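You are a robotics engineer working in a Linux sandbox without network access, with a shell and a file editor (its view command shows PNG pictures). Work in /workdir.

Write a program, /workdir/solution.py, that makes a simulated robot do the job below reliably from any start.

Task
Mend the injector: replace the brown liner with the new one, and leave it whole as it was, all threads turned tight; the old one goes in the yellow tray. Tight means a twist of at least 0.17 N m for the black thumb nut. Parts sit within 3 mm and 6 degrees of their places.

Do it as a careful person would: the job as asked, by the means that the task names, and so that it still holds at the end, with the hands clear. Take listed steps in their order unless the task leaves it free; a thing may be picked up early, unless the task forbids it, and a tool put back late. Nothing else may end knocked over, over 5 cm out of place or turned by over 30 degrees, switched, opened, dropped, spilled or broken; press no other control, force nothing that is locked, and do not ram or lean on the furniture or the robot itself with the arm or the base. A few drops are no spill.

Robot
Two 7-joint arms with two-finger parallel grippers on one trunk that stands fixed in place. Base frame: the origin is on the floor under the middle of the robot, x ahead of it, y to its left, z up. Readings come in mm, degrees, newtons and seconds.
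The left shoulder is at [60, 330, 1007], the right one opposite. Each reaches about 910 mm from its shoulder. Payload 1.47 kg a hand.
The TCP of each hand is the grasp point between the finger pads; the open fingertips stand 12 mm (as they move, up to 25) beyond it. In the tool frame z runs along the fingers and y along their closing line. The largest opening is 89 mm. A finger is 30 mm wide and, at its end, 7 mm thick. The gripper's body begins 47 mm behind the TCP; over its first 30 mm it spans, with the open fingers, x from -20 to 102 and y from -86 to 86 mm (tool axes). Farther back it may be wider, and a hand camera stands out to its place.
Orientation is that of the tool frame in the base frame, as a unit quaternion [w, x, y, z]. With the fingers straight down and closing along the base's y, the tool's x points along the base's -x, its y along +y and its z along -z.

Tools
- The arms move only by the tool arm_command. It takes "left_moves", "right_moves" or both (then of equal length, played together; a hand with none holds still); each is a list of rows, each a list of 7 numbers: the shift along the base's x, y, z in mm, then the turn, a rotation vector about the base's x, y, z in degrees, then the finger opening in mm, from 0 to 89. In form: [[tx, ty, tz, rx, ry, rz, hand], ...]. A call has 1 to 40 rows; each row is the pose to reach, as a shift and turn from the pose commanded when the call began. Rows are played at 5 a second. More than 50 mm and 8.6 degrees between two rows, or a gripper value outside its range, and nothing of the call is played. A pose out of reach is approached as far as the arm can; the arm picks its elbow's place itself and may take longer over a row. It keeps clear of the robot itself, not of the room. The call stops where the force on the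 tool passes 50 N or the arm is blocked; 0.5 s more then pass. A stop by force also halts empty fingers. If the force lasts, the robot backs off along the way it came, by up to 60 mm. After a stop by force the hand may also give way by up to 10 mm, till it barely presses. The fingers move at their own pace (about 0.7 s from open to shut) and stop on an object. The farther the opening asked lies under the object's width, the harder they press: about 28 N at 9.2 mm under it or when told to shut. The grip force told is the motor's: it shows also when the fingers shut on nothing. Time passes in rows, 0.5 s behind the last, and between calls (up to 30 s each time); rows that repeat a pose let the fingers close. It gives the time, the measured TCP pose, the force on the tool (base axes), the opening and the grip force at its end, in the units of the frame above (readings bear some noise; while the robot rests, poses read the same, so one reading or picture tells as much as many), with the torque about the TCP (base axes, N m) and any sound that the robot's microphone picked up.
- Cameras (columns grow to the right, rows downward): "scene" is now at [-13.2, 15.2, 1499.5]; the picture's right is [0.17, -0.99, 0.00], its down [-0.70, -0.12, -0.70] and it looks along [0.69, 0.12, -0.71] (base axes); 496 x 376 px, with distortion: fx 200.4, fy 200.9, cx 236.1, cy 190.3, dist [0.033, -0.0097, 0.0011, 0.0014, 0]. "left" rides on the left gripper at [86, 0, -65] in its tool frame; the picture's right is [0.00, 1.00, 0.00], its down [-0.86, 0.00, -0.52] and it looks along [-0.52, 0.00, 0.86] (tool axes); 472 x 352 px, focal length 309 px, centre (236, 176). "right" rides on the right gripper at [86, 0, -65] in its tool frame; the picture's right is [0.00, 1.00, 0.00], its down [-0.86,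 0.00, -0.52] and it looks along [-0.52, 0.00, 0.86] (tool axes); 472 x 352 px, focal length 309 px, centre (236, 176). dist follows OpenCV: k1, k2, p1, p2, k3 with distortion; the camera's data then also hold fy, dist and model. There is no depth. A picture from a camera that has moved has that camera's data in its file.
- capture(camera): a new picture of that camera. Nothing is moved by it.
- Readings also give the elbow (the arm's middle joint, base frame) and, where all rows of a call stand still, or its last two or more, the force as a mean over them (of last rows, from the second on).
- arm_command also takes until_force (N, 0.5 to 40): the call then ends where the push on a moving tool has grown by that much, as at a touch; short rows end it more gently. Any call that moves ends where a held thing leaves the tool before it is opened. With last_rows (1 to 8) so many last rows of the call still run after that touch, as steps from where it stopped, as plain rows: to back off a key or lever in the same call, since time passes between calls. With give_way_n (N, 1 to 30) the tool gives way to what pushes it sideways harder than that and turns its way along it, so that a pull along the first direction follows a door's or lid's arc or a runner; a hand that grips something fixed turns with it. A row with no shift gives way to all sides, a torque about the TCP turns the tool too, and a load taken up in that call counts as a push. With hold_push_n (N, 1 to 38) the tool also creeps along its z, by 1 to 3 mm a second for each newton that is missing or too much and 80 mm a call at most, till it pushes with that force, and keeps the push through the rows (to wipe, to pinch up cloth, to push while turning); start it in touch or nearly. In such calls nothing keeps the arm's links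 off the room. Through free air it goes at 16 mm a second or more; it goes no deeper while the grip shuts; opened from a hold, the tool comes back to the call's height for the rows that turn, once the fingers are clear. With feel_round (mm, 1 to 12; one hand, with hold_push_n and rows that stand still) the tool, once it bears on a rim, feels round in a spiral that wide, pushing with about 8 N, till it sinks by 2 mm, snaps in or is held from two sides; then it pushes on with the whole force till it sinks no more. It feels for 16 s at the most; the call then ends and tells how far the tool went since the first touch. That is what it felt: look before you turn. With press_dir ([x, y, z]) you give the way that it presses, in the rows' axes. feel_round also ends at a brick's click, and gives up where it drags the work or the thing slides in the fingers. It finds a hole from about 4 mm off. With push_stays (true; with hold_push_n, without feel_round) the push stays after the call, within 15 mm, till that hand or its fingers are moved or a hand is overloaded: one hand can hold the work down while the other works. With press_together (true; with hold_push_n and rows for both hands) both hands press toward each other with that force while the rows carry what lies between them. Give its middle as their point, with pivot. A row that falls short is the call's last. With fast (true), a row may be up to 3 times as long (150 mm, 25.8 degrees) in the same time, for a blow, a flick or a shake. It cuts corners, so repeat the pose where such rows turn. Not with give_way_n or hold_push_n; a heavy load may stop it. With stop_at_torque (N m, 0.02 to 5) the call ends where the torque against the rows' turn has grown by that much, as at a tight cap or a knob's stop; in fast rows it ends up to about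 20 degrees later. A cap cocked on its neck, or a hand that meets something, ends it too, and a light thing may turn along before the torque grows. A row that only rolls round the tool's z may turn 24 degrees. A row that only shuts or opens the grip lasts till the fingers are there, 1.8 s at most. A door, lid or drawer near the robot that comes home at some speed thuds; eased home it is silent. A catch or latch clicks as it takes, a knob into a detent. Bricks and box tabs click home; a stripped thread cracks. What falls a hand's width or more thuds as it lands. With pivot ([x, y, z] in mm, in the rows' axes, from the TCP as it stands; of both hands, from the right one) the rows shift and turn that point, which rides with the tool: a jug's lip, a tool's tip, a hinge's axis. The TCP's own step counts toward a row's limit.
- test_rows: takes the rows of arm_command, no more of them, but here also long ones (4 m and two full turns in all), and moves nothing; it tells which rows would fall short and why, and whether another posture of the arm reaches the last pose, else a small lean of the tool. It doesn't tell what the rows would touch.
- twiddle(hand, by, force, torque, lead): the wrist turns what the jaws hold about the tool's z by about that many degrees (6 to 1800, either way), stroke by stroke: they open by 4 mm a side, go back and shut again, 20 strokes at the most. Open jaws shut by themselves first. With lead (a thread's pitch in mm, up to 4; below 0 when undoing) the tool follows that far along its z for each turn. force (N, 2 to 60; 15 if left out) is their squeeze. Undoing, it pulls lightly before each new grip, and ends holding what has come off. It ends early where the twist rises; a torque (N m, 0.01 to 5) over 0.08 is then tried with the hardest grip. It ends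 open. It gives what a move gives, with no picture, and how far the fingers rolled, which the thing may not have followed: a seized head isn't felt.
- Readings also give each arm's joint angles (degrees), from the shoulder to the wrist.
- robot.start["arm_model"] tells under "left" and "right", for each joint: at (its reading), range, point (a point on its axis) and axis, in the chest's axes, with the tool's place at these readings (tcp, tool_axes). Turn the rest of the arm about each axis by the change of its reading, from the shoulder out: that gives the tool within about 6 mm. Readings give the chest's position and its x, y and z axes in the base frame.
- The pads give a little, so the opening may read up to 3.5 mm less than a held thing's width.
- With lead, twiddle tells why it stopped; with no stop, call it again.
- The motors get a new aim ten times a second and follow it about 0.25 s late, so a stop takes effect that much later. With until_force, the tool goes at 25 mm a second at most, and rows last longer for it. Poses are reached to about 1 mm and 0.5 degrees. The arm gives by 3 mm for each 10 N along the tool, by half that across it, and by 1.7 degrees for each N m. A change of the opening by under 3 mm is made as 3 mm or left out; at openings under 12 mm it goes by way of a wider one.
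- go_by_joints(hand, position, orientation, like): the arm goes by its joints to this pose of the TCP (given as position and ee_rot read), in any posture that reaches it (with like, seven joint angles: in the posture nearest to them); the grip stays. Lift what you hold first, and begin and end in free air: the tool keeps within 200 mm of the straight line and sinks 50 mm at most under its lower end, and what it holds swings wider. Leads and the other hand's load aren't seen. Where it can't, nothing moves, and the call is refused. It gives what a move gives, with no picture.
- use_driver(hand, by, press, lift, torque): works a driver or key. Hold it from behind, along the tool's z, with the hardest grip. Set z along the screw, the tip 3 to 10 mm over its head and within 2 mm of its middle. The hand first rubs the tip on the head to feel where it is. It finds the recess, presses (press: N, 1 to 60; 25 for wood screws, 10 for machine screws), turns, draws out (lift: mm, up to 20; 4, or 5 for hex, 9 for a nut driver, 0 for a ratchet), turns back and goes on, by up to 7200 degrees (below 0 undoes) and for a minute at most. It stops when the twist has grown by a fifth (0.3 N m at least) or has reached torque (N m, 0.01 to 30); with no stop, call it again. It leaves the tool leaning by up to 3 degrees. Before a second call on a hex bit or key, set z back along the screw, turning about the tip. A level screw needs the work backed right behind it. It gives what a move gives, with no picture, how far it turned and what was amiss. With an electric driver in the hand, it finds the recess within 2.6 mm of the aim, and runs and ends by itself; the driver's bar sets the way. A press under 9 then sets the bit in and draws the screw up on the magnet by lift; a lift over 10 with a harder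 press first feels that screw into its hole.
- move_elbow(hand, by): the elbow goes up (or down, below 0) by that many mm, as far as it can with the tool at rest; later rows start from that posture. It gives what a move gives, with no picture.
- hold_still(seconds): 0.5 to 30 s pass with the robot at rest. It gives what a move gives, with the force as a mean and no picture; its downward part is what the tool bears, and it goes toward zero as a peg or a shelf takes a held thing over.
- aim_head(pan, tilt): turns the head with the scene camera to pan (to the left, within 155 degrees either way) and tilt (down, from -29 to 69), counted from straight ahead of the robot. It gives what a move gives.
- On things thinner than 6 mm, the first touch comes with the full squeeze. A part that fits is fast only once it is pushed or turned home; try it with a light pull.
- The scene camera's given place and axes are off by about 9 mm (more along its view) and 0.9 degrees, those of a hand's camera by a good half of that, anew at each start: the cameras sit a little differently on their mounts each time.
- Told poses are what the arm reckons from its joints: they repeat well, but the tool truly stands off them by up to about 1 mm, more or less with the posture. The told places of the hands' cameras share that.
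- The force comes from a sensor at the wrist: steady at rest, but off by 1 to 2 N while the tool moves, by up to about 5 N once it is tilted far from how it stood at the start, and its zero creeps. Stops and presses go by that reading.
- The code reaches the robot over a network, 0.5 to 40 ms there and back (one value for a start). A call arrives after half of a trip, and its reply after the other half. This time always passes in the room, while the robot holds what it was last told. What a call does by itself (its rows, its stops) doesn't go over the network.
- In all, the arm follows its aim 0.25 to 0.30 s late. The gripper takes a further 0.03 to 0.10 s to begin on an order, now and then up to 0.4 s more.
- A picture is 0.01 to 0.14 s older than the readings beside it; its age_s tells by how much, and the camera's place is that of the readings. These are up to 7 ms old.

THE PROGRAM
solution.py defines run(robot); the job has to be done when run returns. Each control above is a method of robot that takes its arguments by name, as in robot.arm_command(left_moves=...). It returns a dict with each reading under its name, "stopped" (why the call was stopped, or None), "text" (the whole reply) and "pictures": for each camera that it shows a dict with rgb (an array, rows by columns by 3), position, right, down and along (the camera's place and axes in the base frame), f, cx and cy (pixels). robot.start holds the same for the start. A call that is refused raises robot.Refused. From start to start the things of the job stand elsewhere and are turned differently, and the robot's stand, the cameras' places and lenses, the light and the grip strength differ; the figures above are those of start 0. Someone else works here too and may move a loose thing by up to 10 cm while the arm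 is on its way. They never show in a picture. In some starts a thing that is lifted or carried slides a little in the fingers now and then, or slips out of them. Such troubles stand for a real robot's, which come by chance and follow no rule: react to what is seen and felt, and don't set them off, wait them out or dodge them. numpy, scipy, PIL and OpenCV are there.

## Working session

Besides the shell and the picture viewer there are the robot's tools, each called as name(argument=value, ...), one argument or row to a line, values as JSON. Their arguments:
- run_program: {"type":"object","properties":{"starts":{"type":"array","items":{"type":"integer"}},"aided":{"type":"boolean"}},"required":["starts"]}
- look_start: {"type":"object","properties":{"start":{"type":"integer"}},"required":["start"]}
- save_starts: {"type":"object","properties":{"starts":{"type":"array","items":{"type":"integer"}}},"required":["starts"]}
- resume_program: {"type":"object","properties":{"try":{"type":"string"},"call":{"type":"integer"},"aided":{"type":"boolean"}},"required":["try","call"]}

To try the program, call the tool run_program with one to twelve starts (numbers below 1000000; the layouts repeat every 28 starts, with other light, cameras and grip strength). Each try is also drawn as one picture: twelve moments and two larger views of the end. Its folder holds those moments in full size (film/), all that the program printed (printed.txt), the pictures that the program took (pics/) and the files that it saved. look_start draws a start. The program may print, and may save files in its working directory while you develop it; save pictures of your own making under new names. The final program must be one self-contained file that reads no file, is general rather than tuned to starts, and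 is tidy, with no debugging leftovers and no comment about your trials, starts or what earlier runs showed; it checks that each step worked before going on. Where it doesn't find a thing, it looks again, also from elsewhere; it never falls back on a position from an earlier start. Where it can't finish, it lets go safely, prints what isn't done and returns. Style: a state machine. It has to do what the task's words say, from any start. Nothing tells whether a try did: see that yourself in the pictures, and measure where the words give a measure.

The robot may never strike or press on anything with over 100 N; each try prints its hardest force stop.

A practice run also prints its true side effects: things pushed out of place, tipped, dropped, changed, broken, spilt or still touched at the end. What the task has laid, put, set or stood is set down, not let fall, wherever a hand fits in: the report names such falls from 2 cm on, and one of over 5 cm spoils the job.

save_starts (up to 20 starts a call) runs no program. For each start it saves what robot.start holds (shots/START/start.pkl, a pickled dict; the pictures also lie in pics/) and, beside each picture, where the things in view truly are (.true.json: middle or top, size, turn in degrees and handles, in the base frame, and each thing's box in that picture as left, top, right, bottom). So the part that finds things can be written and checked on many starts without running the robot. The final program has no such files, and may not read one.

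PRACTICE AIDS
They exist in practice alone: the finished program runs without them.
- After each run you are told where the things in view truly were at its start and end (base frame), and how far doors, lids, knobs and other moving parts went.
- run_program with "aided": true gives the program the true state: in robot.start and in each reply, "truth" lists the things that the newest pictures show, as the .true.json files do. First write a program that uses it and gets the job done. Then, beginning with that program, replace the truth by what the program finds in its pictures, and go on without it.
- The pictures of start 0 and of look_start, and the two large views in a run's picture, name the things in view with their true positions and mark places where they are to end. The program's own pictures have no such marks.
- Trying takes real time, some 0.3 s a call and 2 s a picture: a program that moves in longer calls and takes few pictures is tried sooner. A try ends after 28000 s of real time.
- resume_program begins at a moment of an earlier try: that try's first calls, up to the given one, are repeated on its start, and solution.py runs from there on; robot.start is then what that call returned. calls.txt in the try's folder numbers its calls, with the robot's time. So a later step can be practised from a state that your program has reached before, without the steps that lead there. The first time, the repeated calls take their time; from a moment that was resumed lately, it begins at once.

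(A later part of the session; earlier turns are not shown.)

```bash
cd /workdir/dev; cat p4_find.py p5_hand.py
```

```text
# ---------------------------------------------------------------- finding things by colour

def colour_maps(picture):
    """For each colour, how much each pixel looks like it (0 to 1), judged against the bench's white."""
    rgb = cv2.GaussianBlur(picture.rgb, (0, 0), 0.6)
    flat = rgb[::3, ::3].reshape(-1, 3)
    level = flat.mean(1)
    white = np.median(flat[(level >= np.percentile(level, 70)) & (level <= np.percentile(level, 92))], 0)
    red, green, blue = np.moveaxis(rgb / white, 2, 0)
    light = (red + green + blue) / 3
    spread = np.maximum(np.maximum(red, green), blue) - np.minimum(np.minimum(red, green), blue)

    def ramp(value, low, high):
        return np.clip((value - low) / (high - low), 0, 1)

    cool = (np.minimum(green, blue) - red) / (light + 0.1)
    pale = ramp(cv2.GaussianBlur((blue - green) / (light + 0.1), (0, 0), 0.8), 0.008, 0.022) * ramp(light, 1.0, 0.9)
    smooth = cv2.medianBlur(light.astype(np.float32), 5)
    even = smooth / cv2.dilate(smooth, np.ones((15, 15), np.uint8)).clip(0.1)
    return {'teal': ramp(cool, 0.04, 0.12) * ramp(light, 0.65, 0.5) * ramp(np.abs(green - blue), 0.14, 0.08),
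            'yellow': ramp((np.minimum(red, green) - blue) / (light + 0.1), 0.3, 0.5),
            'green': ramp((green - np.maximum(red, blue)) / (light + 0.1), 0.1, 0.22),
            'blue': ramp((blue - red) / (light + 0.1), 0.08, 0.3) * ramp(blue - green, 0.0, 0.05),
            'brown': ramp((red - blue) / (light + 0.1), 0.15, 0.3) * ramp(red, 0.7, 0.55),
            'black': ramp(light, 0.48, 0.36) * ramp(spread / (light + 0.1), 0.2, 0.12),
            'grey': np.maximum(pale, ramp(light, 0.52, 0.42)) * ramp(spread / (light + 0.1), 0.2, 0.14),
            'bench': ramp(light, 0.6, 0.72) * ramp(spread, 0.18, 0.12),
            'even': ramp(even, 0.82, 0.88)}


class View:
    """A picture's colours, and how much of it the fingers and the known things cover."""

    def __init__(self, picture, scene):
        self.picture, self.maps = picture, colour_maps(picture)
        rows, columns = picture.rgb.shape[:2]
        pixels = np.stack(np.meshgrid(np.arange(0.5, columns, 2), np.arange(0.5, rows, 2)), -1)
        scene = list(scene) + picture.fingers
        shown, depth = (values.reshape(pixels.shape[:2]) for values in cast(picture, pixels.reshape(-1, 2), scene))
        self.names = np.array([prism.colour for prism, _ in scene] + ['unknown'])[shown]
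        self.depth = depth.astype(np.float32)

    def read(self, colour, points):
        """How much each of rows by columns of points looks like a colour, and whether the picture tells."""
        local = apply(inverse(self.picture.pose), points)
        pixels = self.picture.pixels(local).astype(np.float32)
        free = cv2.erode(self.depth * ~np.isin(self.names, [colour, 'finger']), np.ones((3, 3), np.uint8))
        told = (local[..., 2] > 20) & (local[..., 2] < cv2.remap(free, pixels / 2 - 0.25, None, cv2.INTER_NEAREST) + 3)
        return cv2.remap(self.maps[colour].astype(np.float32), pixels, None, cv2.INTER_LINEAR), told


class Plan:
    """The colours of several pictures, laid over the part of the bench that the hand can work on."""
    CELL = 2.0
    XS, YS = np.arange(330, 900, CELL), np.arange(-480, 680, CELL)
    GRID = np.stack([*np.meshgrid(XS, YS, indexing='ij'), np.zeros((len(XS), len(YS)))], -1)

    def __init__(self, pictures, scene=()):
        self.scene = list(scene)
        self.views = [View(picture, scene) for picture in pictures]

    @classmethod
    def cells(cls, points):
        """The grid's indices of points."""
        return tuple(np.clip(np.round((points[..., axis] - values[0]) / cls.CELL).astype(int), 0, len(values) - 1)
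                     for axis, values in enumerate((cls.XS, cls.YS)))

    def presence(self, colour, points, strict=0.0, untold=0.0):
        """How much points look like a colour: the pictures' mean or, the stricter, the least of them."""
        values, told = (np.array(stack) for stack in zip(*(view.read(colour, points) for view in self.views)))
        mean = (values * told).sum(0) / np.maximum(told.sum(0), 1)
        least = np.where(told, values, 1).min(0)
        return np.where(told.any(0), mean + strict * (least - mean), untold).astype(np.float32)

    def layer(self, colour, height):
        return self.presence(colour, self.GRID + height * UP)

    def find_slab(self, colour, long, wide, height):
        """The best match of a coloured rectangle with bench round it: its score and its pose on the bench."""
        inner = self.layer(colour, BENCH + height)
        outer = self.layer('bench', BENCH + height) - inner
        span = np.arange(-60, 61) * self.CELL
        dx, dy = np.meshgrid(span, span, indexing='ij')
        best = (-1.0, None)
        for yaw in np.arange(0, 180, 4.0):
            c, s, _ = heading(yaw)
            gap = np.maximum(np.abs(dx * c + dy * s) - long / 2, np.abs(dy * c - dx * s) - wide / 2)
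            bands = [((gap > low) & (gap < high)).astype(np.float32) for low, high in ((-24, -1), (1, 12))]
            score = sum(cv2.filter2D(image, -1, band / band.sum(), borderType=cv2.BORDER_CONSTANT)
                        for image, band in zip((1.4 * inner, 0.6 * outer), bands)) / 2
            cell = np.unravel_index(score.argmax(), score.shape)
            if score[cell] > best[0]:
                best = (float(score[cell]), shift(*at(self.GRID[cell], BENCH)) @ turn(z=yaw))
        return best

    def find_rod(self, colour, low, high):
        """The best match of a thin upright rod between two heights: its score and its pose on the bench."""
        stack = [self.layer(colour, BENCH + height) for height in np.linspace(low, high, 6)]
        thin = [image - cv2.morphologyEx(image, cv2.MORPH_OPEN, np.ones((11, 11), np.uint8)) for image in stack]
        score = cv2.GaussianBlur(0.5 * (np.mean(thin, 0) + np.min(thin, 0)), (0, 0), 0.8)
        cell = np.unravel_index(score.argmax(), score.shape)
        return float(score[cell]), shift(*at(self.GRID[cell], BENCH))

    def room(self, place):
        """For each cell of the bench round a place: how far it is from anything, and from the bench's edge."""
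        bare = (self.layer('bench', BENCH) > 0.5) & (self.layer('even', BENCH) > 0.62)
        bare = cv2.morphologyEx(cv2.medianBlur(bare.astype(np.uint8), 3), cv2.MORPH_OPEN, np.ones((9, 9), np.uint8))
        labels = cv2.connectedComponents(bare, connectivity=4)[1]
        near = np.linalg.norm(self.GRID - at(place, 0), axis=2) < 130
        bare = (labels == np.bincount(labels[near & (bare > 0)]).argmax()).astype(np.uint8)
        bench = cv2.fillConvexPoly(bare.copy(), cv2.convexHull(cv2.findNonZero(bare)), 1)
        return [cv2.distanceTransform(np.pad(mask, 1), cv2.DIST_L2, 5)[1:-1, 1:-1] * self.CELL for mask in (bare, bench)]

    def find_specks(self, colour, width, liking):
        """Places of small things of a colour that lie on the bench or on the known things, the likeliest first.
        The liking tells for each cell what is added to its score."""
        ground = self.GRID + BENCH * UP
        for prism, pose in self.scene:
            if tilt_of(pose) < 5 and prism.colour != 'steel':
                local = apply(inverse(pose), ground)
                over = prism.distance(local * [1, 1, 0] + prism.high * UP) < 1e-6
                ground[over, 2] = np.maximum(ground[over, 2], pose[2, 3] + prism.high)
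        heights = np.array([3.0, 9.0, 16.0, 24.0, 32.0, 42.0, 54.0])
        scores = []
        for height in heights:
            image = self.presence(colour, ground + height * UP, 0.5)
            image -= cv2.morphologyEx(image, cv2.MORPH_OPEN, np.ones((21, 21), np.uint8))
            scores.append(cv2.GaussianBlur(image, (0, 0), width / self.CELL / 4) - 0.002 * height)
        levels, score = np.argmax(scores, 0), np.max(scores, 0)
        score = np.where(score > 0.25, score + liking, -np.inf)
        while np.isfinite(score.max()):
            cell = np.unravel_index(score.argmax(), score.shape)
            dbg('speck', ground[cell] + heights[levels[cell]] * UP, score[cell] - liking[cell], liking[cell])
            yield ground[cell] + heights[levels[cell]] * UP
            score[np.linalg.norm(self.GRID - self.GRID[cell], axis=2) < 45] = -np.inf

    def find_poses(self, shape, colour, spot):
        """Poses in which a shape, resting on something, fills what the pictures show round a spot, each with its
        score and the best first. The spot lies on the shape's part of the given colour."""
        random = np.random.default_rng(0)
        solids = [prism for prism in shape if prism.low < prism.high]
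        pivot, corners = [prism.middle for prism in solids if prism.colour == colour][-1], corners_of(solids)
        cloud = random.uniform(corners.min(0) - 4, corners.max(0) + 4, (20000, 3))
        gaps = np.array([prism.distance(cloud) for prism in solids])
        gap, names = gaps.min(0), np.array([prism.colour for prism in solids])[gaps.argmin(0)]
        probes = [(name, weight / len(set(names)), cloud[(names == name) & (gap > low) & (gap < high)][:70])
                  for name in sorted(set(names)) for weight, low, high in ((1.0, -2.0, -0.5), (-0.7, 1.5, 4.0))]
        near = [item for item in self.scene if distance_to([item], spot) < 90] + placed(WORKTOP, shift(z=BENCH))

        def score(turns, places):
            def lay(points):
                return np.einsum('nij,mj->nmi', turns.as_matrix(), points - pivot) + places[:, None]
            fill = sum(weight * self.presence(name, lay(points), 0.5, 0.4).mean(1) for name, weight, points in probes)
            return fill - 0.03 * np.abs(distance_to(near, lay(corners[::2])).min(1))

        turns = Rotation.from_quat(random.normal(size=(1000, 4)))
        places = spot + random.normal(size=(1000, 3)) * 3
        scores = score(turns, places)
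        for scale, count in zip(np.geomspace(1.2, 0.08, 150), np.geomspace(1000, 50, 150).astype(int)):
            best = np.argsort(-scores)[:count]
            turns, places, scores = turns[best], places[best], scores[best]
            steps = random.normal(size=(count, 6)) * scale * random.random((count, 2)).repeat(3, 1)
            new_turns, new_places = Rotation.from_rotvec(0.5 * steps[:, :3]) * turns, places + 7 * steps[:, 3:]
            new_scores = score(new_turns, new_places)
            better = (new_scores > scores)[:, None]
            turns = Rotation.from_quat(np.where(better, new_turns.as_quat(), turns.as_quat()))
            places, scores = np.where(better, new_places, places), np.maximum(new_scores, scores)
        found = []
        for index in np.argsort(-scores):
            pose = shift(*places[index]) @ turn(*turns[index].as_rotvec(degrees=True)) @ shift(*-pivot)
            if all(pose[:3, 2] @ other[:3, 2] < 0.9 for _, other in found):
                found.append((float(scores[index]), pose))
        return found


# ---------------------------------------------------------------- the hand

class Trouble(Exception):
    """A step didn't work."""


class Slipped(Trouble):
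    """The held thing has left the fingers."""


class Hopeless(Trouble):
    """The job can't be finished."""


def stance(position, yaw, pitch=0.0):
    """The tool's pose. At yaw 0 its camera looks along x; a pitch above 0 swings the fingers that way."""
    return shift(*position) @ turn(z=yaw) @ turn(y=180 - pitch)


class Hand:
    """One arm with its gripper and camera. Its yaw is counted on through the range of the last joint."""
    STRETCH, WRIST_BACK, WRIST_ASIDE = 641.0, 247.0, 76.0

    def __init__(self, robot, side):
        self.robot, self.side = robot, side
        self.sense = 1 if side == 'left' else -1
        self.shoulder = np.add(robot.start['chest position'], robot.start['arm_model'][side]['point'][0])
        self.reply = robot.start
        self.opening = 89.0
        self.holding = False
        self.mount = inverse(self.pose) @ Picture(robot.start['pictures'][side]).told

    def reading(self, name):
        return np.array(self.reply[f'{self.side}_{name}'], float)

    @property
    def position(self):
        return self.reading('position')

    @property
    def width(self):
        return float(self.reading('width'))

    @property
    def pose(self):
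        pose = shift(*self.position)
        pose[:3, :3] = Rotation.from_quat(np.roll(self.reading('ee_rot'), -1)).as_matrix()
        return pose

    @property
    def yaw(self):
        expected = self.mid_yaw(self.position) + self.sense * self.reading('joint angles')[6]
        return expected + wrap(bearing(self.pose[:3, 1]) - 90 - expected)

    @property
    def pitch(self):
        fingers = self.pose[:3, 2]
        return float(np.degrees(np.arctan2(fingers @ heading(self.yaw), -fingers[2])))

    @property
    def twist(self):
        return float(self.reading('ft_torque')[2])

    @property
    def contorted(self):
        joints = self.reading('joint angles')
        return abs(joints[2]) > 60 or abs(joints[4]) > 60 or joints[5] < 15

    def mid_yaw(self, position):
        """The yaw at which the last joint stands in the middle of its range."""
        return bearing(position - self.shoulder) + 180 * self.sense

    def easy_yaw(self, position, yaw, period=360.0):
        """Of the yaws that are alike, the one that suits the last joint."""
        liked = self.mid_yaw(position) - (0 if period > 180 else 45 * self.sense)
        return liked + wrap(yaw - liked, period)

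    def slack(self, pose):
        """By how much the arm could stretch beyond this pose."""
        fingers = pose[:3, 2]
        arm = pose[:3, 3] - self.WRIST_BACK * fingers - self.shoulder
        aside = arm - (arm @ fingers) * fingers
        return self.STRETCH - length(arm - self.WRIST_ASIDE * aside / length(aside))

    def within_reach(self, position, spare=12.0, yaw=0.0, pitch=0.0):
        """The nearest place that the hand reaches."""
        position = np.array(position, float)
        while self.slack(stance(position, yaw, pitch)) < spare:
            position = position - heading(bearing(position - self.shoulder))
        return position

    def play(self, rows, **options):
        """Plays rows of shift and turn with the present opening. Tells whether they ran to their end."""
        rows = [[float(value) for value in (*row, self.opening)] for row in rows]
        self.reply = self.robot.arm_command(**{self.side + '_moves': rows}, **options)
        if self.holding and (self.width < self.opening + 2 or 'left the tool' in (self.reply['stopped'] or '')):
            self.holding = False
            raise Slipped('it slipped out of the fingers')
        return not self.reply['stopped']

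    def path(self, start, goal, step):
        """Poses on the straight way between two stances, drawn in where the arm wouldn't reach."""
        spare = min(8.0, *(self.slack(stance(end[:3], *end[3:])) - 0.1 for end in (start, goal)))
        spots = np.array([np.r_[self.within_reach(spot[:3], spare, *spot[3:]), spot[3:]] for spot in np.linspace(start, goal, 100)])
        gaps = np.diff(spots, axis=0)
        effort = np.r_[0, np.cumsum(np.maximum(np.linalg.norm(gaps[:, :3], axis=1) / step, np.linalg.norm(gaps[:, 3:], axis=1) / 8))]
        marks = np.linspace(0, effort[-1], int(effort[-1]) + 2)[1:]
        return np.stack([np.interp(marks, effort, column) for column in spots.T], 1)

    def rows_to(self, spots):
        back = inverse(self.pose)
        return [[*(spot[:3] - self.position), *rotvec(stance(spot[:3], *spot[3:]) @ back)] for spot in spots]

    def can_reach(self, position, yaw, pitch, height):
        """Asks whether the arm can go over to a place at the given height, and down to it."""
        now, over = (np.r_[self.within_reach(at(spot, height), 3, *angles), angles]
                     for spot, angles in ((self.position, (self.yaw, self.pitch)), (position, (yaw, pitch))))
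        spots = self.path(now, over, 35.0)
        rows = self.rows_to([*spots[::len(spots) // 30 + 1], over, np.r_[position, yaw, pitch]])
        reply = self.robot.test_rows(**{self.side + '_moves': [[*map(float, row), self.opening] for row in rows]})
        dbg('test', position, yaw - self.mid_yaw(position), pitch, reply['text'][:300])
        return 'short' not in reply['text']

    def go(self, position=None, yaw=None, pitch=0.0, step=35.0, within=1.5):
        """Goes to a pose through free air and makes sure that it got there."""
        goal = np.r_[self.position if position is None else position, self.yaw if yaw is None else yaw, pitch]
        for attempt in range(8):
            now = np.r_[self.position, self.yaw, self.pitch]
            off, askew = length((goal - now)[:3]), length((goal - now)[3:])
            if off < (within if attempt < 3 else 1.5) and askew < (0.7 if attempt < 3 else 1.5):
                return
            spots = self.path(now, goal, step)
            rows = self.rows_to(spots[:21])
            if not self.play(rows + rows[-1:] * (len(spots) <= 21)):
                raise Trouble('the hand was stopped on its way')
            if 'out of reach' in self.reply['text'] and length(self.position - goal[:3]) > off - 2 > 0:
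                break
        raise Trouble('a pose is out of reach')

    def slide(self, way, step=10.0, **options):
        """Shifts the hand without turning it. Tells whether it went all the way."""
        way = np.asarray(way, float)
        count = int(np.clip(np.ceil(length(way) / step), 1, 39))
        rows = [[*(way * k / count), 0, 0, 0] for k in range(1, count + 1)]
        return self.play(rows + rows[-1:], **options)

    def touch(self, way, force=2.0, step=1.5):
        """Shifts the hand till it meets something. Tells whether it did."""
        return not self.slide(way, step, until_force=force)

    def roll(self, degrees, step=22.5, opening=None, rise=0.0, **options):
        """Turns the upright hand about its own axis, after setting its fingers and its height or else coming to
        rest. Tells whether it went all the way."""
        count = int(np.ceil(abs(degrees) / step)) or 1
        rows = [[0, 0, rise, 0, 0, degrees * k / count] for k in range(1, count + 1)]
        if opening is not None:
            self.opening, self.holding = opening, False
            return self.play([[0] * 6, [0] * 6, [0, 0, rise, 0, 0, 0]] + rows, **options)
        return self.play(rows + rows[-1:] * 2, **options)

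    def move_to(self, position, force=3.0, step=1.2):
        """Goes toward a place through what may be in the way. Tells by how much it fell short."""
        for attempt in range(4):
            before = self.position
            if not self.touch(position - before, force, step):
                return 0.0
            if attempt and length(self.position - before) < 1.0:
                break
        return length(position - self.position)

    def open_to(self, opening):
        if opening != self.opening:
            self.opening, self.holding = opening, False
            self.play([[0] * 6] * 2)

    def grip(self, width):
        """Shuts the fingers on a thing of this width."""
        self.opening = max(0.0, width - 10)
        self.play([[0] * 6] * 3)
        self.check_grip(width)

    def check_grip(self, width):
        if abs(self.width - width + 0.4) > 2.0:
            raise Trouble(f'the fingers shut to {self.width:.1f} mm instead of {width:.1f}')
        self.holding = True

    def unwind(self, position, yaw):
        """Goes by the joints to a pose with the fingers down, in the plain posture with the elbow up."""
        like = [-self.sense * bearing(position - self.shoulder), 20, 0, 90, 0, 70, self.sense * (yaw - self.mid_yaw(position))]
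        orientation = np.roll(Rotation.from_matrix(stance(position, yaw)[:3, :3]).as_quat(), 1)
        self.reply = self.robot.go_by_joints(hand=self.side, position=[float(value) for value in position],
                                             orientation=orientation.tolist(), like=[float(value) for value in like])

    def look(self):
        picture = Picture(self.robot.capture(camera=self.side)['pictures'][self.side])
        picture.tool = self.pose
        picture.pose = picture.tool @ self.mount
        picture.fingers = placed(finger_shape(self.width, 1.5), picture.tool)
        return picture
```

```bash
cd /workdir/dev; cat p6_world.py p7_plan.py
```

```text
# ---------------------------------------------------------------- what is where

THREAD_LENGTH = 5.0
HOVER, LOOKOUT = BENCH + 152.0, BENCH + 240.0


class Part:
    """A loose part. Its place is 'injector', 'holder', 'bench' (standing), 'astray', 'hand', 'tray' or 'lost'.
    Its pose is in the tool's frame while it is held, else in the base frame."""

    def __init__(self, name, shape, width, span, floor, seat, rim):
        self.name, self.shape, self.colour = name, shape, shape[-1 if shape is not HEAD else 2].colour
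        self.width = width      # its diameter where it is gripped
        self.span = span        # the stretch of its axis where it is gripped
        self.floor = floor      # how far over its foot the fingertips stay
        self.seat = seat        # its pose in the injector's frame
        self.rim = rim          # the height in that frame at which it stands when it misses its hole or pin
        self.opening = width + (9.5 if shape is NUT else 14)
        self.reversible = len(shape) == 1
        self.place, self.pose = 'injector', None
        self.thread = 'on' if shape is NUT else None      # then 'off', 'snug' and 'tight'
        self.lean = 0.0         # the hand's pitch for putting it down
        self.square = True      # whether it sits in the fingers well enough to be fitted

    def turned_over(self, pose):
        return pose @ shift(z=self.shape[0].high) @ turn(x=180)


class World:
    """What the robot knows about the things on the bench."""

    def __init__(self, hand):
        self.hand = hand
        self.nuts = [Part(f'the {name} thumb nut', NUT, 24.4, (6.5, 20), 5.0, shift(x, 0, 86), STUD_TOP)
                     for name, x in (('first', STUD_X), ('second', -STUD_X))]
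        self.head = Part('the head', HEAD, 23.0, (10, 35), 12.0, shift(z=FLANGE_TOP), STUD_TOP)
        self.ring = Part('the seal ring', RING, 15.7, (0, 8.6), 1.8, shift(z=FLANGE_TOP), 16 + LINER_LENGTH)
        self.old, self.new = (Part(name, shape, 6.35, (52, LINER_LENGTH), 63.0, shift(z=16), FLANGE_TOP)
                              for name, shape in (('the brown liner', OLD_LINER), ('the new liner', NEW_LINER)))
        self.new.place = 'holder'
        self.parts = [*self.nuts, self.head, self.ring, self.old, self.new]
        self.injector = self.holder = self.tray = None
        self.room = self.margin = None
        self.back = np.inf      # where the clutter at the back of the bench begins

    def first(self, *places):
        return next((part for part in self.parts if part.place in places), None)

    def seat_of(self, part):
        return part.seat @ shift(z=THREAD_LENGTH if part.thread == 'off' else 0.0)

    def pose_of(self, part):
        if part.place == 'injector':
            return self.injector @ self.seat_of(part)
        return self.hand.pose @ part.pose if part.place == 'hand' else part.pose

    def lose(self, part):
        part.pose, part.place = self.pose_of(part), 'lost'

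    def set_holder(self, pose):
        self.holder, self.new.pose, self.new.place = pose, pose @ shift(z=HOLDER_FLOOR), 'holder'

    def set_bench(self, plan):
        self.room, self.margin = plan.room(self.injector[:3, 3])
        bare = self.room[:, np.abs(Plan.YS - self.injector[1, 3]) < 300] > 0
        self.back = float(np.percentile((bare * Plan.XS[:, None]).max(0)[bare.any(0)], 10))

    def assembly(self):
        """The shape of the injector with the parts that are on it."""
        shape = list(BODY)
        for part in self.parts:
            if part.place == 'injector':
                shape += moved(part.shape, *self.seat_of(part)[[0, 2], 3])
        return shape

    def scene(self, *without):
        """All known prisms with their poses, but for those of the given parts and shapes."""
        things = [(BODY, self.injector), (HOLDER, self.holder), (TRAY, self.tray)]
        things = [(shape, pose) for shape, pose in things if not any(shape is thing for thing in without)]
        things += [(part.shape, self.pose_of(part)) for part in self.parts if part not in without and part.place not in ('lost', 'tray')]
        return [item for shape, pose in things if pose is not None for item in placed(shape, pose)]

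    def clearance(self, points, part, also=()):
        """How far points are from the clutter at the back and from all known things but one part."""
        behind = self.back + 0.5 * (points[:, 2] - BENCH) - points[:, 0]
        return float(min(behind.min(), distance_to([*self.scene(part), *also], points).min()))

    def cruising_height(self, pitch):
        """The height at which the hand and its load pass over everything, on the way to this pitch."""
        held = self.first('hand')
        top = max(apply(pose, prism.corners())[:, 2].max() for prism, pose in self.scene(held))
        points = corners_of(finger_shape(20))
        if held:
            points = np.vstack([points, apply(held.pose, corners_of(held.shape))])
        hang = max(-apply(stance([0, 0, 0], 0, angle), points)[:, 2].min() for angle in np.linspace(self.hand.pitch, pitch, 6))
        return max(HOVER, top + 14 + hang)

    def sight(self, name, shape, start, others, pictures):
        """The pose of a thing that stands on the bench about where it stood."""
        items = [(picture, shape, others, lambda n, picture=picture: (picture.pose, start @ shift(*n[:2]) @ turn(z=n[2])))
                 for picture in pictures]
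        numbers, marks = fit_edges(items, [8, 8, 6], (8, 5, 3, 2, 2))
        share, count = pooled(marks)
        dbg(name, numbers, share, count)
        if share < 0.6 or count < 40:
            raise Trouble(f"{name} isn't where it was")
        return start @ shift(*numbers[:2]) @ turn(z=numbers[2])

    def sight_injector(self, *pictures):
        others = self.scene(BODY, *(part for part in self.parts if part.place == 'injector'))
        self.injector = self.sight('the injector', self.assembly(), self.injector, others, pictures)

    def sight_tray(self, *pictures):
        self.tray = self.sight('the tray', TRAY, self.tray, self.scene(TRAY), pictures)

    def sight_part(self, part, pictures, start, sigmas, radii=(10, 6, 4, 3, 2), frame=None):
        """Fits a part's outline to pictures, shifting and turning it in the given frame or its own. Gives its pose,
        and the share of its outline that was seen."""
        frame = start if frame is None else frame
        others = self.scene(part)

        def pose(numbers):
            return frame @ nudge(numbers) @ inverse(frame) @ start

        items = [(picture, part.shape, others, lambda n, picture=picture: (picture.pose, pose(n))) for picture in pictures]
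        numbers, marks = fit_edges(items, np.maximum(sigmas, 1e-3), radii, spacing=1.5)
        share, count = pooled(marks)
        dbg(part.name, part.place, numbers, share, count)
        return pose(numbers), share * (count >= 6)

    def is_seated(self, part, pictures):
        """Whether pictures show a part in its place on the injector."""
        seat = self.injector @ self.seat_of(part)
        pose, share = self.sight_part(part, pictures, seat, [0.5, 0.5, 4, 0, 0, 0], (6, 4, 3, 2))
        return share > 0.5 and apart(pose[:3, 3], seat[:3, 3]) < 2 and -7 < pose[2, 3] - seat[2, 3] < (7 if part.thread == 'on' else 3)

    def find_again(self, pictures):
        """Notes where pictures show the injector, the tray and the holder, if they have been moved."""
        plan = Plan(pictures)
        for name, found in (('injector', plan.find_slab('teal', 150, 120, PLATE_TOP)), ('tray', plan.find_slab('yellow', 130, 110, 18))):
            (score, pose), known = found, getattr(self, name)
            twisted = wrap(yaw_of(pose) - yaw_of(known), 180)
            dbg('again', name, score, pose[:3, 3] - known[:3, 3], twisted)
            if score > 0.7 and (apart(pose[:3, 3], known[:3, 3]) > 5 or abs(twisted) > 5):
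                setattr(self, name, shift(*pose[:3, 3]) @ turn(z=yaw_of(known) + twisted))
        score, pose = plan.find_rod('blue', 40, 78)
        dbg('again', 'rod', score, pose[:3, 3])
        if self.new.place in ('holder', 'lost') and score > 0.5 and apart(pose[:3, 3], self.injector[:3, 3]) > 80:
            self.set_holder(pose)

    def identify(self, part, pictures, spot):
        """Finds how a part lies near a spot. Tells whether it is there."""
        plan = Plan(pictures, self.scene(part))
        liking = -np.linalg.norm(Plan.GRID - at(spot, 0), axis=2) / 100
        spot = next(plan.find_specks(part.colour, part.width, liking), spot)
        fits = [self.sight_part(part, pictures, pose, [3, 3, 2, 6, 6, 6], (5, 3, 2, 2))
                for _, pose in plan.find_poses(part.shape, part.colour, spot)[:6]]
        pose, share = max(fits, key=lambda fit: fit[1])
        if share < 0.6:
            return False
        if part.reversible and pose[2, 2] < 0:
            pose = part.turned_over(pose)
        part.pose, part.place = pose, 'astray'
        return True


# ---------------------------------------------------------------- where to grip and where to put down

LEAST_PITCH, MOST_PITCH, TRAY_PITCH = -60.0, 35.0, -45.0
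DROP = 13.0     # how far over its resting place a small part may be let go, where the fingers can't get lower


class Planner:
    """Chooses the hand's poses. A choice is (merit, position, yaw, pitch, ...)."""

    def __init__(self, hand, world):
        self.hand, self.world = hand, world

    def yaws(self, spot, first, spacing):
        """Yaws that the last joint allows at a spot."""
        middle = self.hand.mid_yaw(spot)
        offsets = wrap(first - middle + np.arange(0, 360, spacing))
        return middle + offsets[np.abs(offsets) < 150]

    def best(self, choices, part, also=()):
        """The best of the choices that the arm reaches and at which the hand comes down clear of everything."""
        points, rated = gripper_points(part.opening), []
        for merit, position, yaw, pitch, *rest in sorted(choices, key=lambda choice: -choice[0]):
            if len(rated) > 3 and merit + 35 < rated[3][0]:
                break
            slack = self.hand.slack(stance(position + 35 * UP, yaw, pitch))
            if slack > 3:
                hand = apply(stance(position, yaw, pitch), points)
                clear = [self.world.clearance(hand + rise * UP, part, also) for rise in (0, 12, 35, 60)]
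                if min(clear) > 0.2:
                    rated.append((merit + 0.5 * min(slack, 25) + 1.5 * min(*clear[1:], 15), position, yaw, pitch, *rest))
                    rated.sort(key=lambda choice: -choice[0])
        for choice in rated[:12]:
            if not choice[3] or self.hand.can_reach(*choice[1:4], self.world.cruising_height(choice[3])):
                dbg('choice', *choice)
                return choice[1:]
        return None

    def grasp(self, part, pose, plain):
        """How to grip a part so as to turn it upright or, failing that, nearer to it: the position, yaw and pitch,
        the pitch for putting it down, and whether it then stands."""
        choices = []
        for pose in [pose, part.turned_over(pose)] if part.reversible and not plain else [pose]:
            spot, axis = pose[:3, 3], pose[:3, 2]
            level = 15 < tilt_of(pose) < 165
            for yaw in self.yaws(spot, bearing(axis), 180) if level else self.yaws(spot, yaw_of(pose), 15 if plain else 30):
                slant = float(np.degrees(np.arctan2(axis @ heading(yaw), axis[2])))
                for pitch, lean, merit in self.swings(part, slant, plain):
                    stands = abs(slant - lean + pitch) < 15
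                    merit += self.liking(part, pose, yaw) - 0.03 * abs(yaw - self.hand.yaw)
                    for hold, position in self.finger_places(part, pose, yaw, pitch, lean, stands):
                        choices.append((merit + hold, position, yaw, pitch, lean, stands))
        return self.best(choices, part, placed(HEAD[:1], pose) if part is self.world.head and not plain else ())

    def swings(self, part, slant, plain):
        """Pitches for gripping and for putting down a part whose axis slants so, and their merit."""
        for pitch in (0.0, -20.0, -40.0, 30.0) if plain else (0.0, -15.0, -30.0, -45.0, -55.0, LEAST_PITCH, 15.0, 30.0, MOST_PITCH):
            if part is self.world.old:
                yield pitch, TRAY_PITCH, -0.6 * abs(wrap(slant + pitch - TRAY_PITCH - 90, 180)) - 0.2 * abs(pitch)
                continue
            swings = [(slant, 120)] + [(0.0, 0)] * (abs(slant) > 15) + [(wrap(slant + way), 60) for way in (90, -90) if abs(slant) > 106]
            for swing, merit in swings:
                lean = round(float(np.clip(pitch + swing, LEAST_PITCH, MOST_PITCH)), 1)
                missing = abs(pitch + swing - lean)
                if missing < (1 if part is self.world.new else 12):
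                    yield pitch, lean, merit - 2 * missing - 0.12 * (abs(pitch) + abs(lean)) - 25 * bool(pitch)

    def liking(self, part, pose, yaw):
        """The camera is to look along the injector's bar, and the head is to go back the way round that it was."""
        injector = self.world.injector
        usual = self.hand.easy_yaw(injector[:3, 3], yaw_of(injector), 180) - yaw_of(injector)
        if part is self.world.head or part is self.world.ring and part.place == 'injector':
            off = yaw - yaw_of(pose) - usual
            return 25.0 * (abs(wrap(off, 180)) < 5) + 10.0 * (abs(wrap(off)) < 5)
        return 0.0

    def finger_places(self, part, pose, yaw, pitch, lean, stands):
        """Positions of the TCP at which the pads cover much of the part's axis, and their merit. The fingers' corners
        stay over what the part rests on, now and when it is put down."""
        across, _, along = stance([0, 0, 0], yaw, pitch)[:3, :3].T
        down = (stance([0, 0, 0], yaw, pitch) @ inverse(stance([0, 0, 0], yaw, lean)))[:3, :3] @ -UP
        axis = apply(pose, np.outer(np.arange(part.span[0] + 0.5, part.span[1]), UP))
        aside, ahead = (values.ravel() for values in np.meshgrid(np.arange(-20, 20.1, 1.0), np.arange(-4, 22, 0.5)))
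        tips = axis.mean(0) + np.outer(aside, across) + np.outer(ahead, along)
        corners = tips[:, None] + np.outer([15, -15], across)
        offsets = axis - axis.mean(0)
        covered = ((np.abs(offsets @ across - aside[:, None]) < 14.5) & (offsets @ along < ahead[:, None])).sum(1)
        body = apply(pose, corners_of(part.shape))
        drop = np.maximum((corners @ down).max(1) - (body @ down).max() + (part.floor if stands else 1.0), 0)
        allowed = (covered >= 4) & ((drop <= DROP) | (part is self.world.old))
        if part is self.world.head or part.place == 'injector':
            allowed &= apply(inverse(pose), corners)[..., 2].min(1) >= part.floor - 0.01
        merit = 2 * np.minimum(covered, 8) + 0.3 * covered - 0.8 * drop * (part is not self.world.old) - 0.15 * np.abs(aside)
        ground = body[:, 2].min() + min(1.8, part.width / 12)
        for height in (ground, BENCH + PLATE_TOP + 1) if part.place == 'astray' and ground < BENCH + PLATE_TOP else (ground,):
            rating = np.where(allowed & (corners[..., 2].min(1) >= height - 0.01), merit, -np.inf)
            if np.isfinite(rating.max()):
                yield float(rating.max()), tips[rating.argmax()] - fingertip(part.width) * along

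    def rest(self, part, yaw, pitch, height):
        """For the TCP over the origin: its height when the held part or a finger touches a level at the given height,
        and the part's corners then."""
        tool = stance([0, 0, 0], yaw, pitch)
        body = apply(tool @ part.pose, corners_of(part.shape))
        rise = height - min(body[:, 2].min(), apply(tool, corners_of(finger_shape(part.width)))[:, 2].min())
        return rise, body + rise * UP

    def parking(self, part):
        """The position, yaw and pitch for setting the held part down on bare bench, well away from its edges."""
        hand, world = self.hand, self.world
        cells = Plan.GRID[::5, ::5].reshape(-1, 3)
        cells = cells[world.room[Plan.cells(cells)] > 32]
        reach = np.linalg.norm(cells - at(hand.shoulder, 0), axis=1)
        cost = np.linalg.norm(cells - at(world.injector[:3, 3], 0), axis=1) + np.maximum(reach - 600, 0) * 0.6
        cost += np.maximum(130 - world.margin[Plan.cells(cells)], 0) * 1.5 + 1e4 * (reach > 690)
        choices, places = [], 0
        for cell in cells[np.argsort(cost)[:600]]:
            count = len(choices)
            for yaw in self.yaws(cell, hand.mid_yaw(cell), 22.5):
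                rise, body = self.rest(part, yaw, part.lean, BENCH)
                position = at(cell - body.mean(0), rise)
                body = np.linspace(body, body.mean(0), 4).reshape(-1, 3) + at(position, 0)
                if world.room[Plan.cells(body)].min() > 16 and world.clearance(body, part) > 32:
                    pose = stance(position, yaw, part.lean) @ part.pose
                    if tilt_of(pose) < 15 or self.can_stand_up(part, pose):
                        choices.append((-0.03 * abs(yaw - hand.yaw) - 0.05 * abs(yaw - hand.mid_yaw(cell)) - places, position, yaw, part.lean))
            places += len(choices) > count
            choice = self.best(choices, part) if places >= 6 else None
            if choice:
                return choice
            if places >= 6:
                choices, places = [], 0
        raise Trouble('there is no free place on the bench')

    def can_stand_up(self, part, pose):
        """Whether a part that lay so would have its top toward the shoulder, where the leaning hand gets at it."""
        toward = heading(bearing(self.hand.shoulder - pose[:3, 3])) @ pose[:3, 2]
        return part.reversible and abs(toward) > 0.3 or 0.3 < toward < 0.9 or tilt_of(pose) > 150

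    def discarding(self, part):
        """The position, yaw and pitch for laying the held liner in the tray, as nearly level as may be."""
        middle, choices = self.world.tray[:3, 3], []
        for pitch in (TRAY_PITCH, -30.0, -15.0, 0.0):
            for yaw in self.hand.mid_yaw(middle) + np.arange(-60, 61, 15):
                rise, body = self.rest(part, yaw, pitch, BENCH + TRAY_FLOOR + 1)
                position = at(middle - 0.7 * body.mean(0), rise)
                choices.append((BENCH - body[:, 2].mean() - 0.02 * abs(yaw - self.hand.mid_yaw(middle)), position, yaw, pitch))
        return self.best(choices, part)

    def fitting_yaw(self, part):
        """The yaw for fitting the held part: with the camera along the bar if the hand is upright."""
        hand, world = self.hand, self.world
        seat = world.injector @ world.seat_of(part)
        if not part.lean:
            twisted = yaw_of(stance([0, 0, 0], 0) @ part.pose) if part is world.head else 0.0
            return hand.easy_yaw(seat[:3, 3], yaw_of(seat) - twisted, 180)
        choices = []
        for yaw in self.yaws(seat[:3, 3], yaw_of(seat), 15):
            position = seat[:3, 3] + 65 * UP - (stance([0, 0, 0], yaw, part.lean) @ part.pose)[:3, 3]
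            hand_at_seat = apply(stance(position - (65 - DROP) * UP, yaw, part.lean), gripper_points(part.opening))
            choices.append((2 * min(world.clearance(hand_at_seat + 10 * UP, part), 12), position, yaw, part.lean))
        choice = self.best(choices, part)
        if not choice:
            raise Trouble(f'the hand has no way to fit {part.name}')
        return choice[1]
```

```bash
cd /workdir/dev; sed -n 1,270p p8_job.py
```

```text
# ---------------------------------------------------------------- the job

STROKE, SNUG, TIGHT = 270.0, 0.12, 0.17
SURVEY = [((430, 330, 1080), 45), ((470, 160, 1080), 15), ((480, -30, 1080), -10)]
MOST_TROUBLES = 25


class Job:
    """The state machine. Each state is a method that returns the next one."""

    def __init__(self, robot):
        self.robot = robot
        self.hand = Hand(robot, 'left')
        self.world = World(self.hand)
        self.planner = Planner(self.hand, self.world)
        self.part = None            # the part that is being worked on
        self.focus = None           # where the hand was at the last trouble
        self.pulled = np.zeros(3)   # how far the robot has slid the injector
        self.troubles = 0

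    def run(self, state):
        while state:
            dbg('==', state.__name__, self.part and self.part.name, self)
            try:
                state = state()
            except (Trouble, self.robot.Refused) as trouble:
                print(f'{state.__name__}: {trouble}')
                self.troubles += 1
                self.focus = self.hand.position
                if state == self.give_up:
                    state = self.report
                elif self.troubles > MOST_TROUBLES or isinstance(trouble, Hopeless):
                    state = self.give_up
                else:
                    state = self.recover

    # ---- moves that several states share

    def rise(self, pitch=None):
        """Takes the hand up over everything."""
        hand = self.hand
        height = self.world.cruising_height(hand.pitch if pitch is None else pitch)
        if hand.position[2] < height - 2:
            hand.go(hand.within_reach(at(hand.position, height), 3, hand.yaw, hand.pitch), pitch=hand.pitch)
        return height

    def travel(self, position, yaw, pitch=0.0):
        """Goes over everything to above a place, or as near to it as the arm reaches."""
        height = max(self.rise(pitch), position[2])
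        self.hand.go(self.hand.within_reach(at(position, height), 3, yaw, pitch), yaw, pitch)

    def look_round(self, place, height, count=4):
        """Pictures from over a place, with the hand rolled on between them."""
        hand = self.hand
        spot = hand.within_reach([min(place[0], self.world.back + 0.5 * (height - BENCH) - 140), place[1], height])
        way = 1 if hand.yaw - hand.mid_yaw(hand.position) < 0 else -1
        self.travel(spot, hand.mid_yaw(spot) - way * (180 - 180 / count))
        pictures = [hand.look()]
        for _ in range(count - 1):
            hand.roll(way * 360 / count)
            pictures.append(hand.look())
        return pictures

    def sink(self, position, careful=14.0, within=0.6):
        """Goes down to a place, slowly at the last. Tells by how much it fell short."""
        hand = self.hand
        if hand.position[2] > position[2] + careful + 2:
            if hand.move_to(position + careful * UP, 4.0, 5.0) > 2:
                return length(position - hand.position)
        hand.go(at(position, hand.position[2]), pitch=hand.pitch, within=within)
        return hand.move_to(position)

    def reach_down(self, position):
        short = self.sink(position)
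        if short > 2:
            raise Trouble(f'the fingers met something {short:.0f} mm too early')

    def lift(self, height):
        if self.hand.move_to(self.hand.position + height * UP, 6.0, 2.5) > 2:
            raise Trouble(f"{self.part.name} doesn't come free")

    def let_go(self, part, place):
        part.pose, part.place = self.world.pose_of(part), place
        self.hand.open_to(part.opening)

    def confirm(self, part):
        """Makes sure by a picture that a part sits in its place on the injector."""
        self.rise()
        picture = self.hand.look()
        self.world.sight_injector(picture)
        if not self.world.is_seated(part, [picture]):
            raise Trouble(f"{part.name} isn't seen in its place")

    # ---- finding the things

    def prepare(self):
        """Puts the right arm out of the way and brings the left one into a plain posture."""
        other = Hand(self.robot, 'right')
        other.unwind(np.array([330.0, -480.0, 1100.0]), -45)
        self.hand.unwind(np.array(SURVEY[0][0], float), SURVEY[0][1])
        return self.survey

    def survey(self):
        """Finds the things, and measures how the camera sits on the hand from views all round the injector."""
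        hand, world = self.hand, self.world
        pictures = []
        for position, yaw in SURVEY:
            hand.go(np.add(position, [15 * (self.troubles % 3), 40 * (self.troubles % 4), 0]), yaw, -12)
            pictures.append(hand.look())
        score, start = Plan(pictures).find_slab('teal', 150, 120, PLATE_TOP)
        dbg('slab', score)
        if score < 0.5:
            raise Trouble("the injector isn't seen")
        world.injector = start
        for height in (LOOKOUT, HOVER + 3):
            position = hand.within_reach(at(start[:3, 3], height))
            hand.go(position, hand.mid_yaw(position) + np.sign(hand.yaw - hand.mid_yaw(position)) * 135)
            pictures += self.look_round(position, height)
        start, mount = Plan(pictures[-8:-4]).find_slab('teal', 150, 120, PLATE_TOP)[1], hand.mount

        def locate(picture):
            return lambda n: (picture.tool @ mount @ nudge(n[:6]), start @ shift(*n[6:8]) @ turn(z=n[8]))

        numbers, marks = fit_edges([(picture, world.assembly(), [], locate(picture)) for picture in pictures],
                                   [10, 10, 10, 2, 2, 2, 8, 8, 5], [14, 10, 6, 4, 3, 2, 2])
        dbg('calibration', numbers, np.array([good / max(tried, 1) for good, tried in marks]) * 100)
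        if any(good <= 0.55 * tried for good, tried in marks[-8:]):
            raise Trouble("the views of the injector don't agree")
        hand.mount, world.injector = mount @ nudge(numbers[:6]), locate(pictures[0])(numbers)[1]
        for picture in pictures:
            picture.pose = picture.tool @ hand.mount
        plan = Plan(pictures)
        (tray_score, tray), (rod_score, holder) = plan.find_slab('yellow', 130, 110, 18), plan.find_rod('blue', 40, 78)
        dbg('injector', world.injector[:3, 3], yaw_of(world.injector), 'tray', tray_score, tray[:3, 3], 'holder', rod_score, holder[:3, 3])
        if tray_score < 0.5 or rod_score < 0.2:
            raise Trouble("the tray or the new liner isn't seen")
        world.tray = tray
        world.set_holder(holder)
        world.set_bench(plan)
        return self.decide

    def recover(self):
        """After a trouble: lets go of what isn't held properly, and takes the hand up."""
        hand, world = self.hand, self.world
        if world.room is None:
            hand.go(at(hand.position, max(hand.position[2], LOOKOUT)), within=30)
            return self.prepare
        if not hand.holding and self.part:
            world.lose(self.part)
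            hand.open_to(max(self.part.opening, hand.width + 4))
        self.rise()
        return self.search

    def search(self):
        """Looks the bench over for things that have been moved and for a lost part, from one place after another."""
        hand, world = self.hand, self.world
        self.part = part = world.first('hand') or world.first('lost')
        middle = world.injector[:3, 3]
        places = [self.focus, middle, *(middle + [x, y, 0] for x in (-60, 90) for y in (-220, 220, 420))]
        tried = []
        for place in places:
            if not hand.holding:
                hand.open_to(80)
                self.travel(at(hand.position, LOOKOUT), hand.yaw)
                if hand.contorted:
                    hand.unwind(hand.position, hand.mid_yaw(hand.position))
            pictures = self.look_round(place, HOVER if hand.holding else LOOKOUT)
            world.find_again(pictures)
            if not part or part.place != 'lost':
                return self.decide
            liking = -np.linalg.norm(Plan.GRID - at(self.focus, 0), axis=2) / 1000 - 10.0 * (world.margin < 2)
            specks = Plan(pictures, world.scene(part)).find_specks(part.colour, part.width, liking)
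            for spot, _ in zip(specks, range(3)):
                if world.margin[Plan.cells(spot)] >= 2 and all(apart(spot, other) > 15 for other in tried):
                    tried.append(spot)
                    if self.inspect(part, spot):
                        return self.decide
        raise Hopeless(f"{part.name} can't be found")

    def inspect(self, part, spot):
        """Looks closely at a spot where a lost part may be. Tells whether it is there."""
        world = self.world
        pictures = self.look_round(spot, max(HOVER, spot[2] + 70))
        if apart(spot, world.injector[:3, 3]) < 90:
            world.sight_injector(*pictures)
            if world.is_seated(part, pictures):
                part.place = 'injector'
                return True
        if not world.identify(part, pictures, spot):
            return False
        middle = apply(part.pose, corners_of(part.shape).mean(0))
        if part is world.old and TRAY[0].distance(apply(inverse(world.tray), at(middle, BENCH + 2))) < 0 and middle[2] < BENCH + 12:
            part.place = 'tray'
        elif part is not world.old and tilt_of(part.pose) < 6 and abs(part.pose[2, 3] - BENCH) < 2.5:
            part.pose, part.place = shift(*at(part.pose[:3, 3], BENCH)) @ turn(z=yaw_of(part.pose)), 'bench'
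        dbg('found', part.name, part.place, middle, tilt_of(part.pose), bearing(part.pose[:3, 2]))
        return True

    # ---- choosing the next step

    def decide(self):
        """Picks the next step from where the parts are."""
        world = self.world
        self.part = world.first('hand') or world.first('lost') or world.first('astray') or self.next_part()
        part = self.part
        if not part:
            return self.finish
        if part.place == 'hand':
            return self.discard if part is world.old else self.fit if part.square and part is self.next_part() else self.park
        if part.place == 'lost':
            self.focus = part.pose[:3, 3]
            return self.search
        if part.place != 'astray' and self.shortfall() > 0:
            self.part = None
            return self.pull_nearer
        if part.place == 'injector' and part.thread:
            return self.unscrew if world.old.place == 'injector' else self.tighten if part.thread == 'snug' else self.screw
        return self.take

    def next_part(self):
        """The part whose turn it is: outermost first till the old liner is out, then innermost first."""
        world = self.world
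        if world.old.place == 'injector':
            return world.first('injector')
        waiting = [part for part in (world.new, world.ring, world.head, *world.nuts) if part.place != 'injector' or part.thread in ('on', 'off')]
        return next(iter(waiting + [nut for nut in world.nuts if nut.thread != 'tight']), None)

    # ---- sliding the injector

    def shortfall(self):
        """By how much the injector stands too far off for the upright hand."""
        spots = [at(apply(self.world.injector, [x, 0, 0]), z) for x, z in ((STUD_X, HOVER), (-STUD_X, HOVER), (0, HOVER + 25))]
        return 6.0 - min(self.hand.slack(stance(spot, 0)) for spot in spots)

    def pull_nearer(self):
        self.slide_injector(-(self.shortfall() + 10) * heading(bearing(self.world.injector[:3, 3] - self.hand.shoulder)))
        return self.decide

    def slide_injector(self, way):
        """Takes the injector by its column, with the hand leaning for reach, and slides it over the bench."""
        hand, world = self.hand, self.world
        hand.open_to(62)
        for _ in range(2):
            middle = world.injector[:3, 3]
            yaw = hand.mid_yaw(middle) + wrap(yaw_of(world.injector) - hand.mid_yaw(middle), 180)
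            self.travel(middle, yaw, -25)
            world.sight_injector(hand.look())
        self.reach_down(at(world.injector[:3, 3] + 10 * heading(yaw), BENCH + 83))
        hand.grip(44.5)
        before = hand.position
        try:
            hand.slide(way, 4.0)
        finally:
            self.pulled += at(hand.position - before, 0)
            world.injector = shift(*at(hand.position - before, 0)) @ world.injector
            hand.open_to(62)
        self.rise()
        world.sight_injector(hand.look())

    # ---- the nuts

    def reach_nut(self, nut, way):
        """Brings the open fingers round a nut on its stud, with the wrist wound back for a stroke that way."""
        hand, world = self.hand, self.world
        hand.open_to(nut.opening)
        spot = world.pose_of(nut)[:3, 3]
        self.travel(spot, hand.mid_yaw(spot) - way * STROKE / 2)
        world.sight_injector(hand.look())
```

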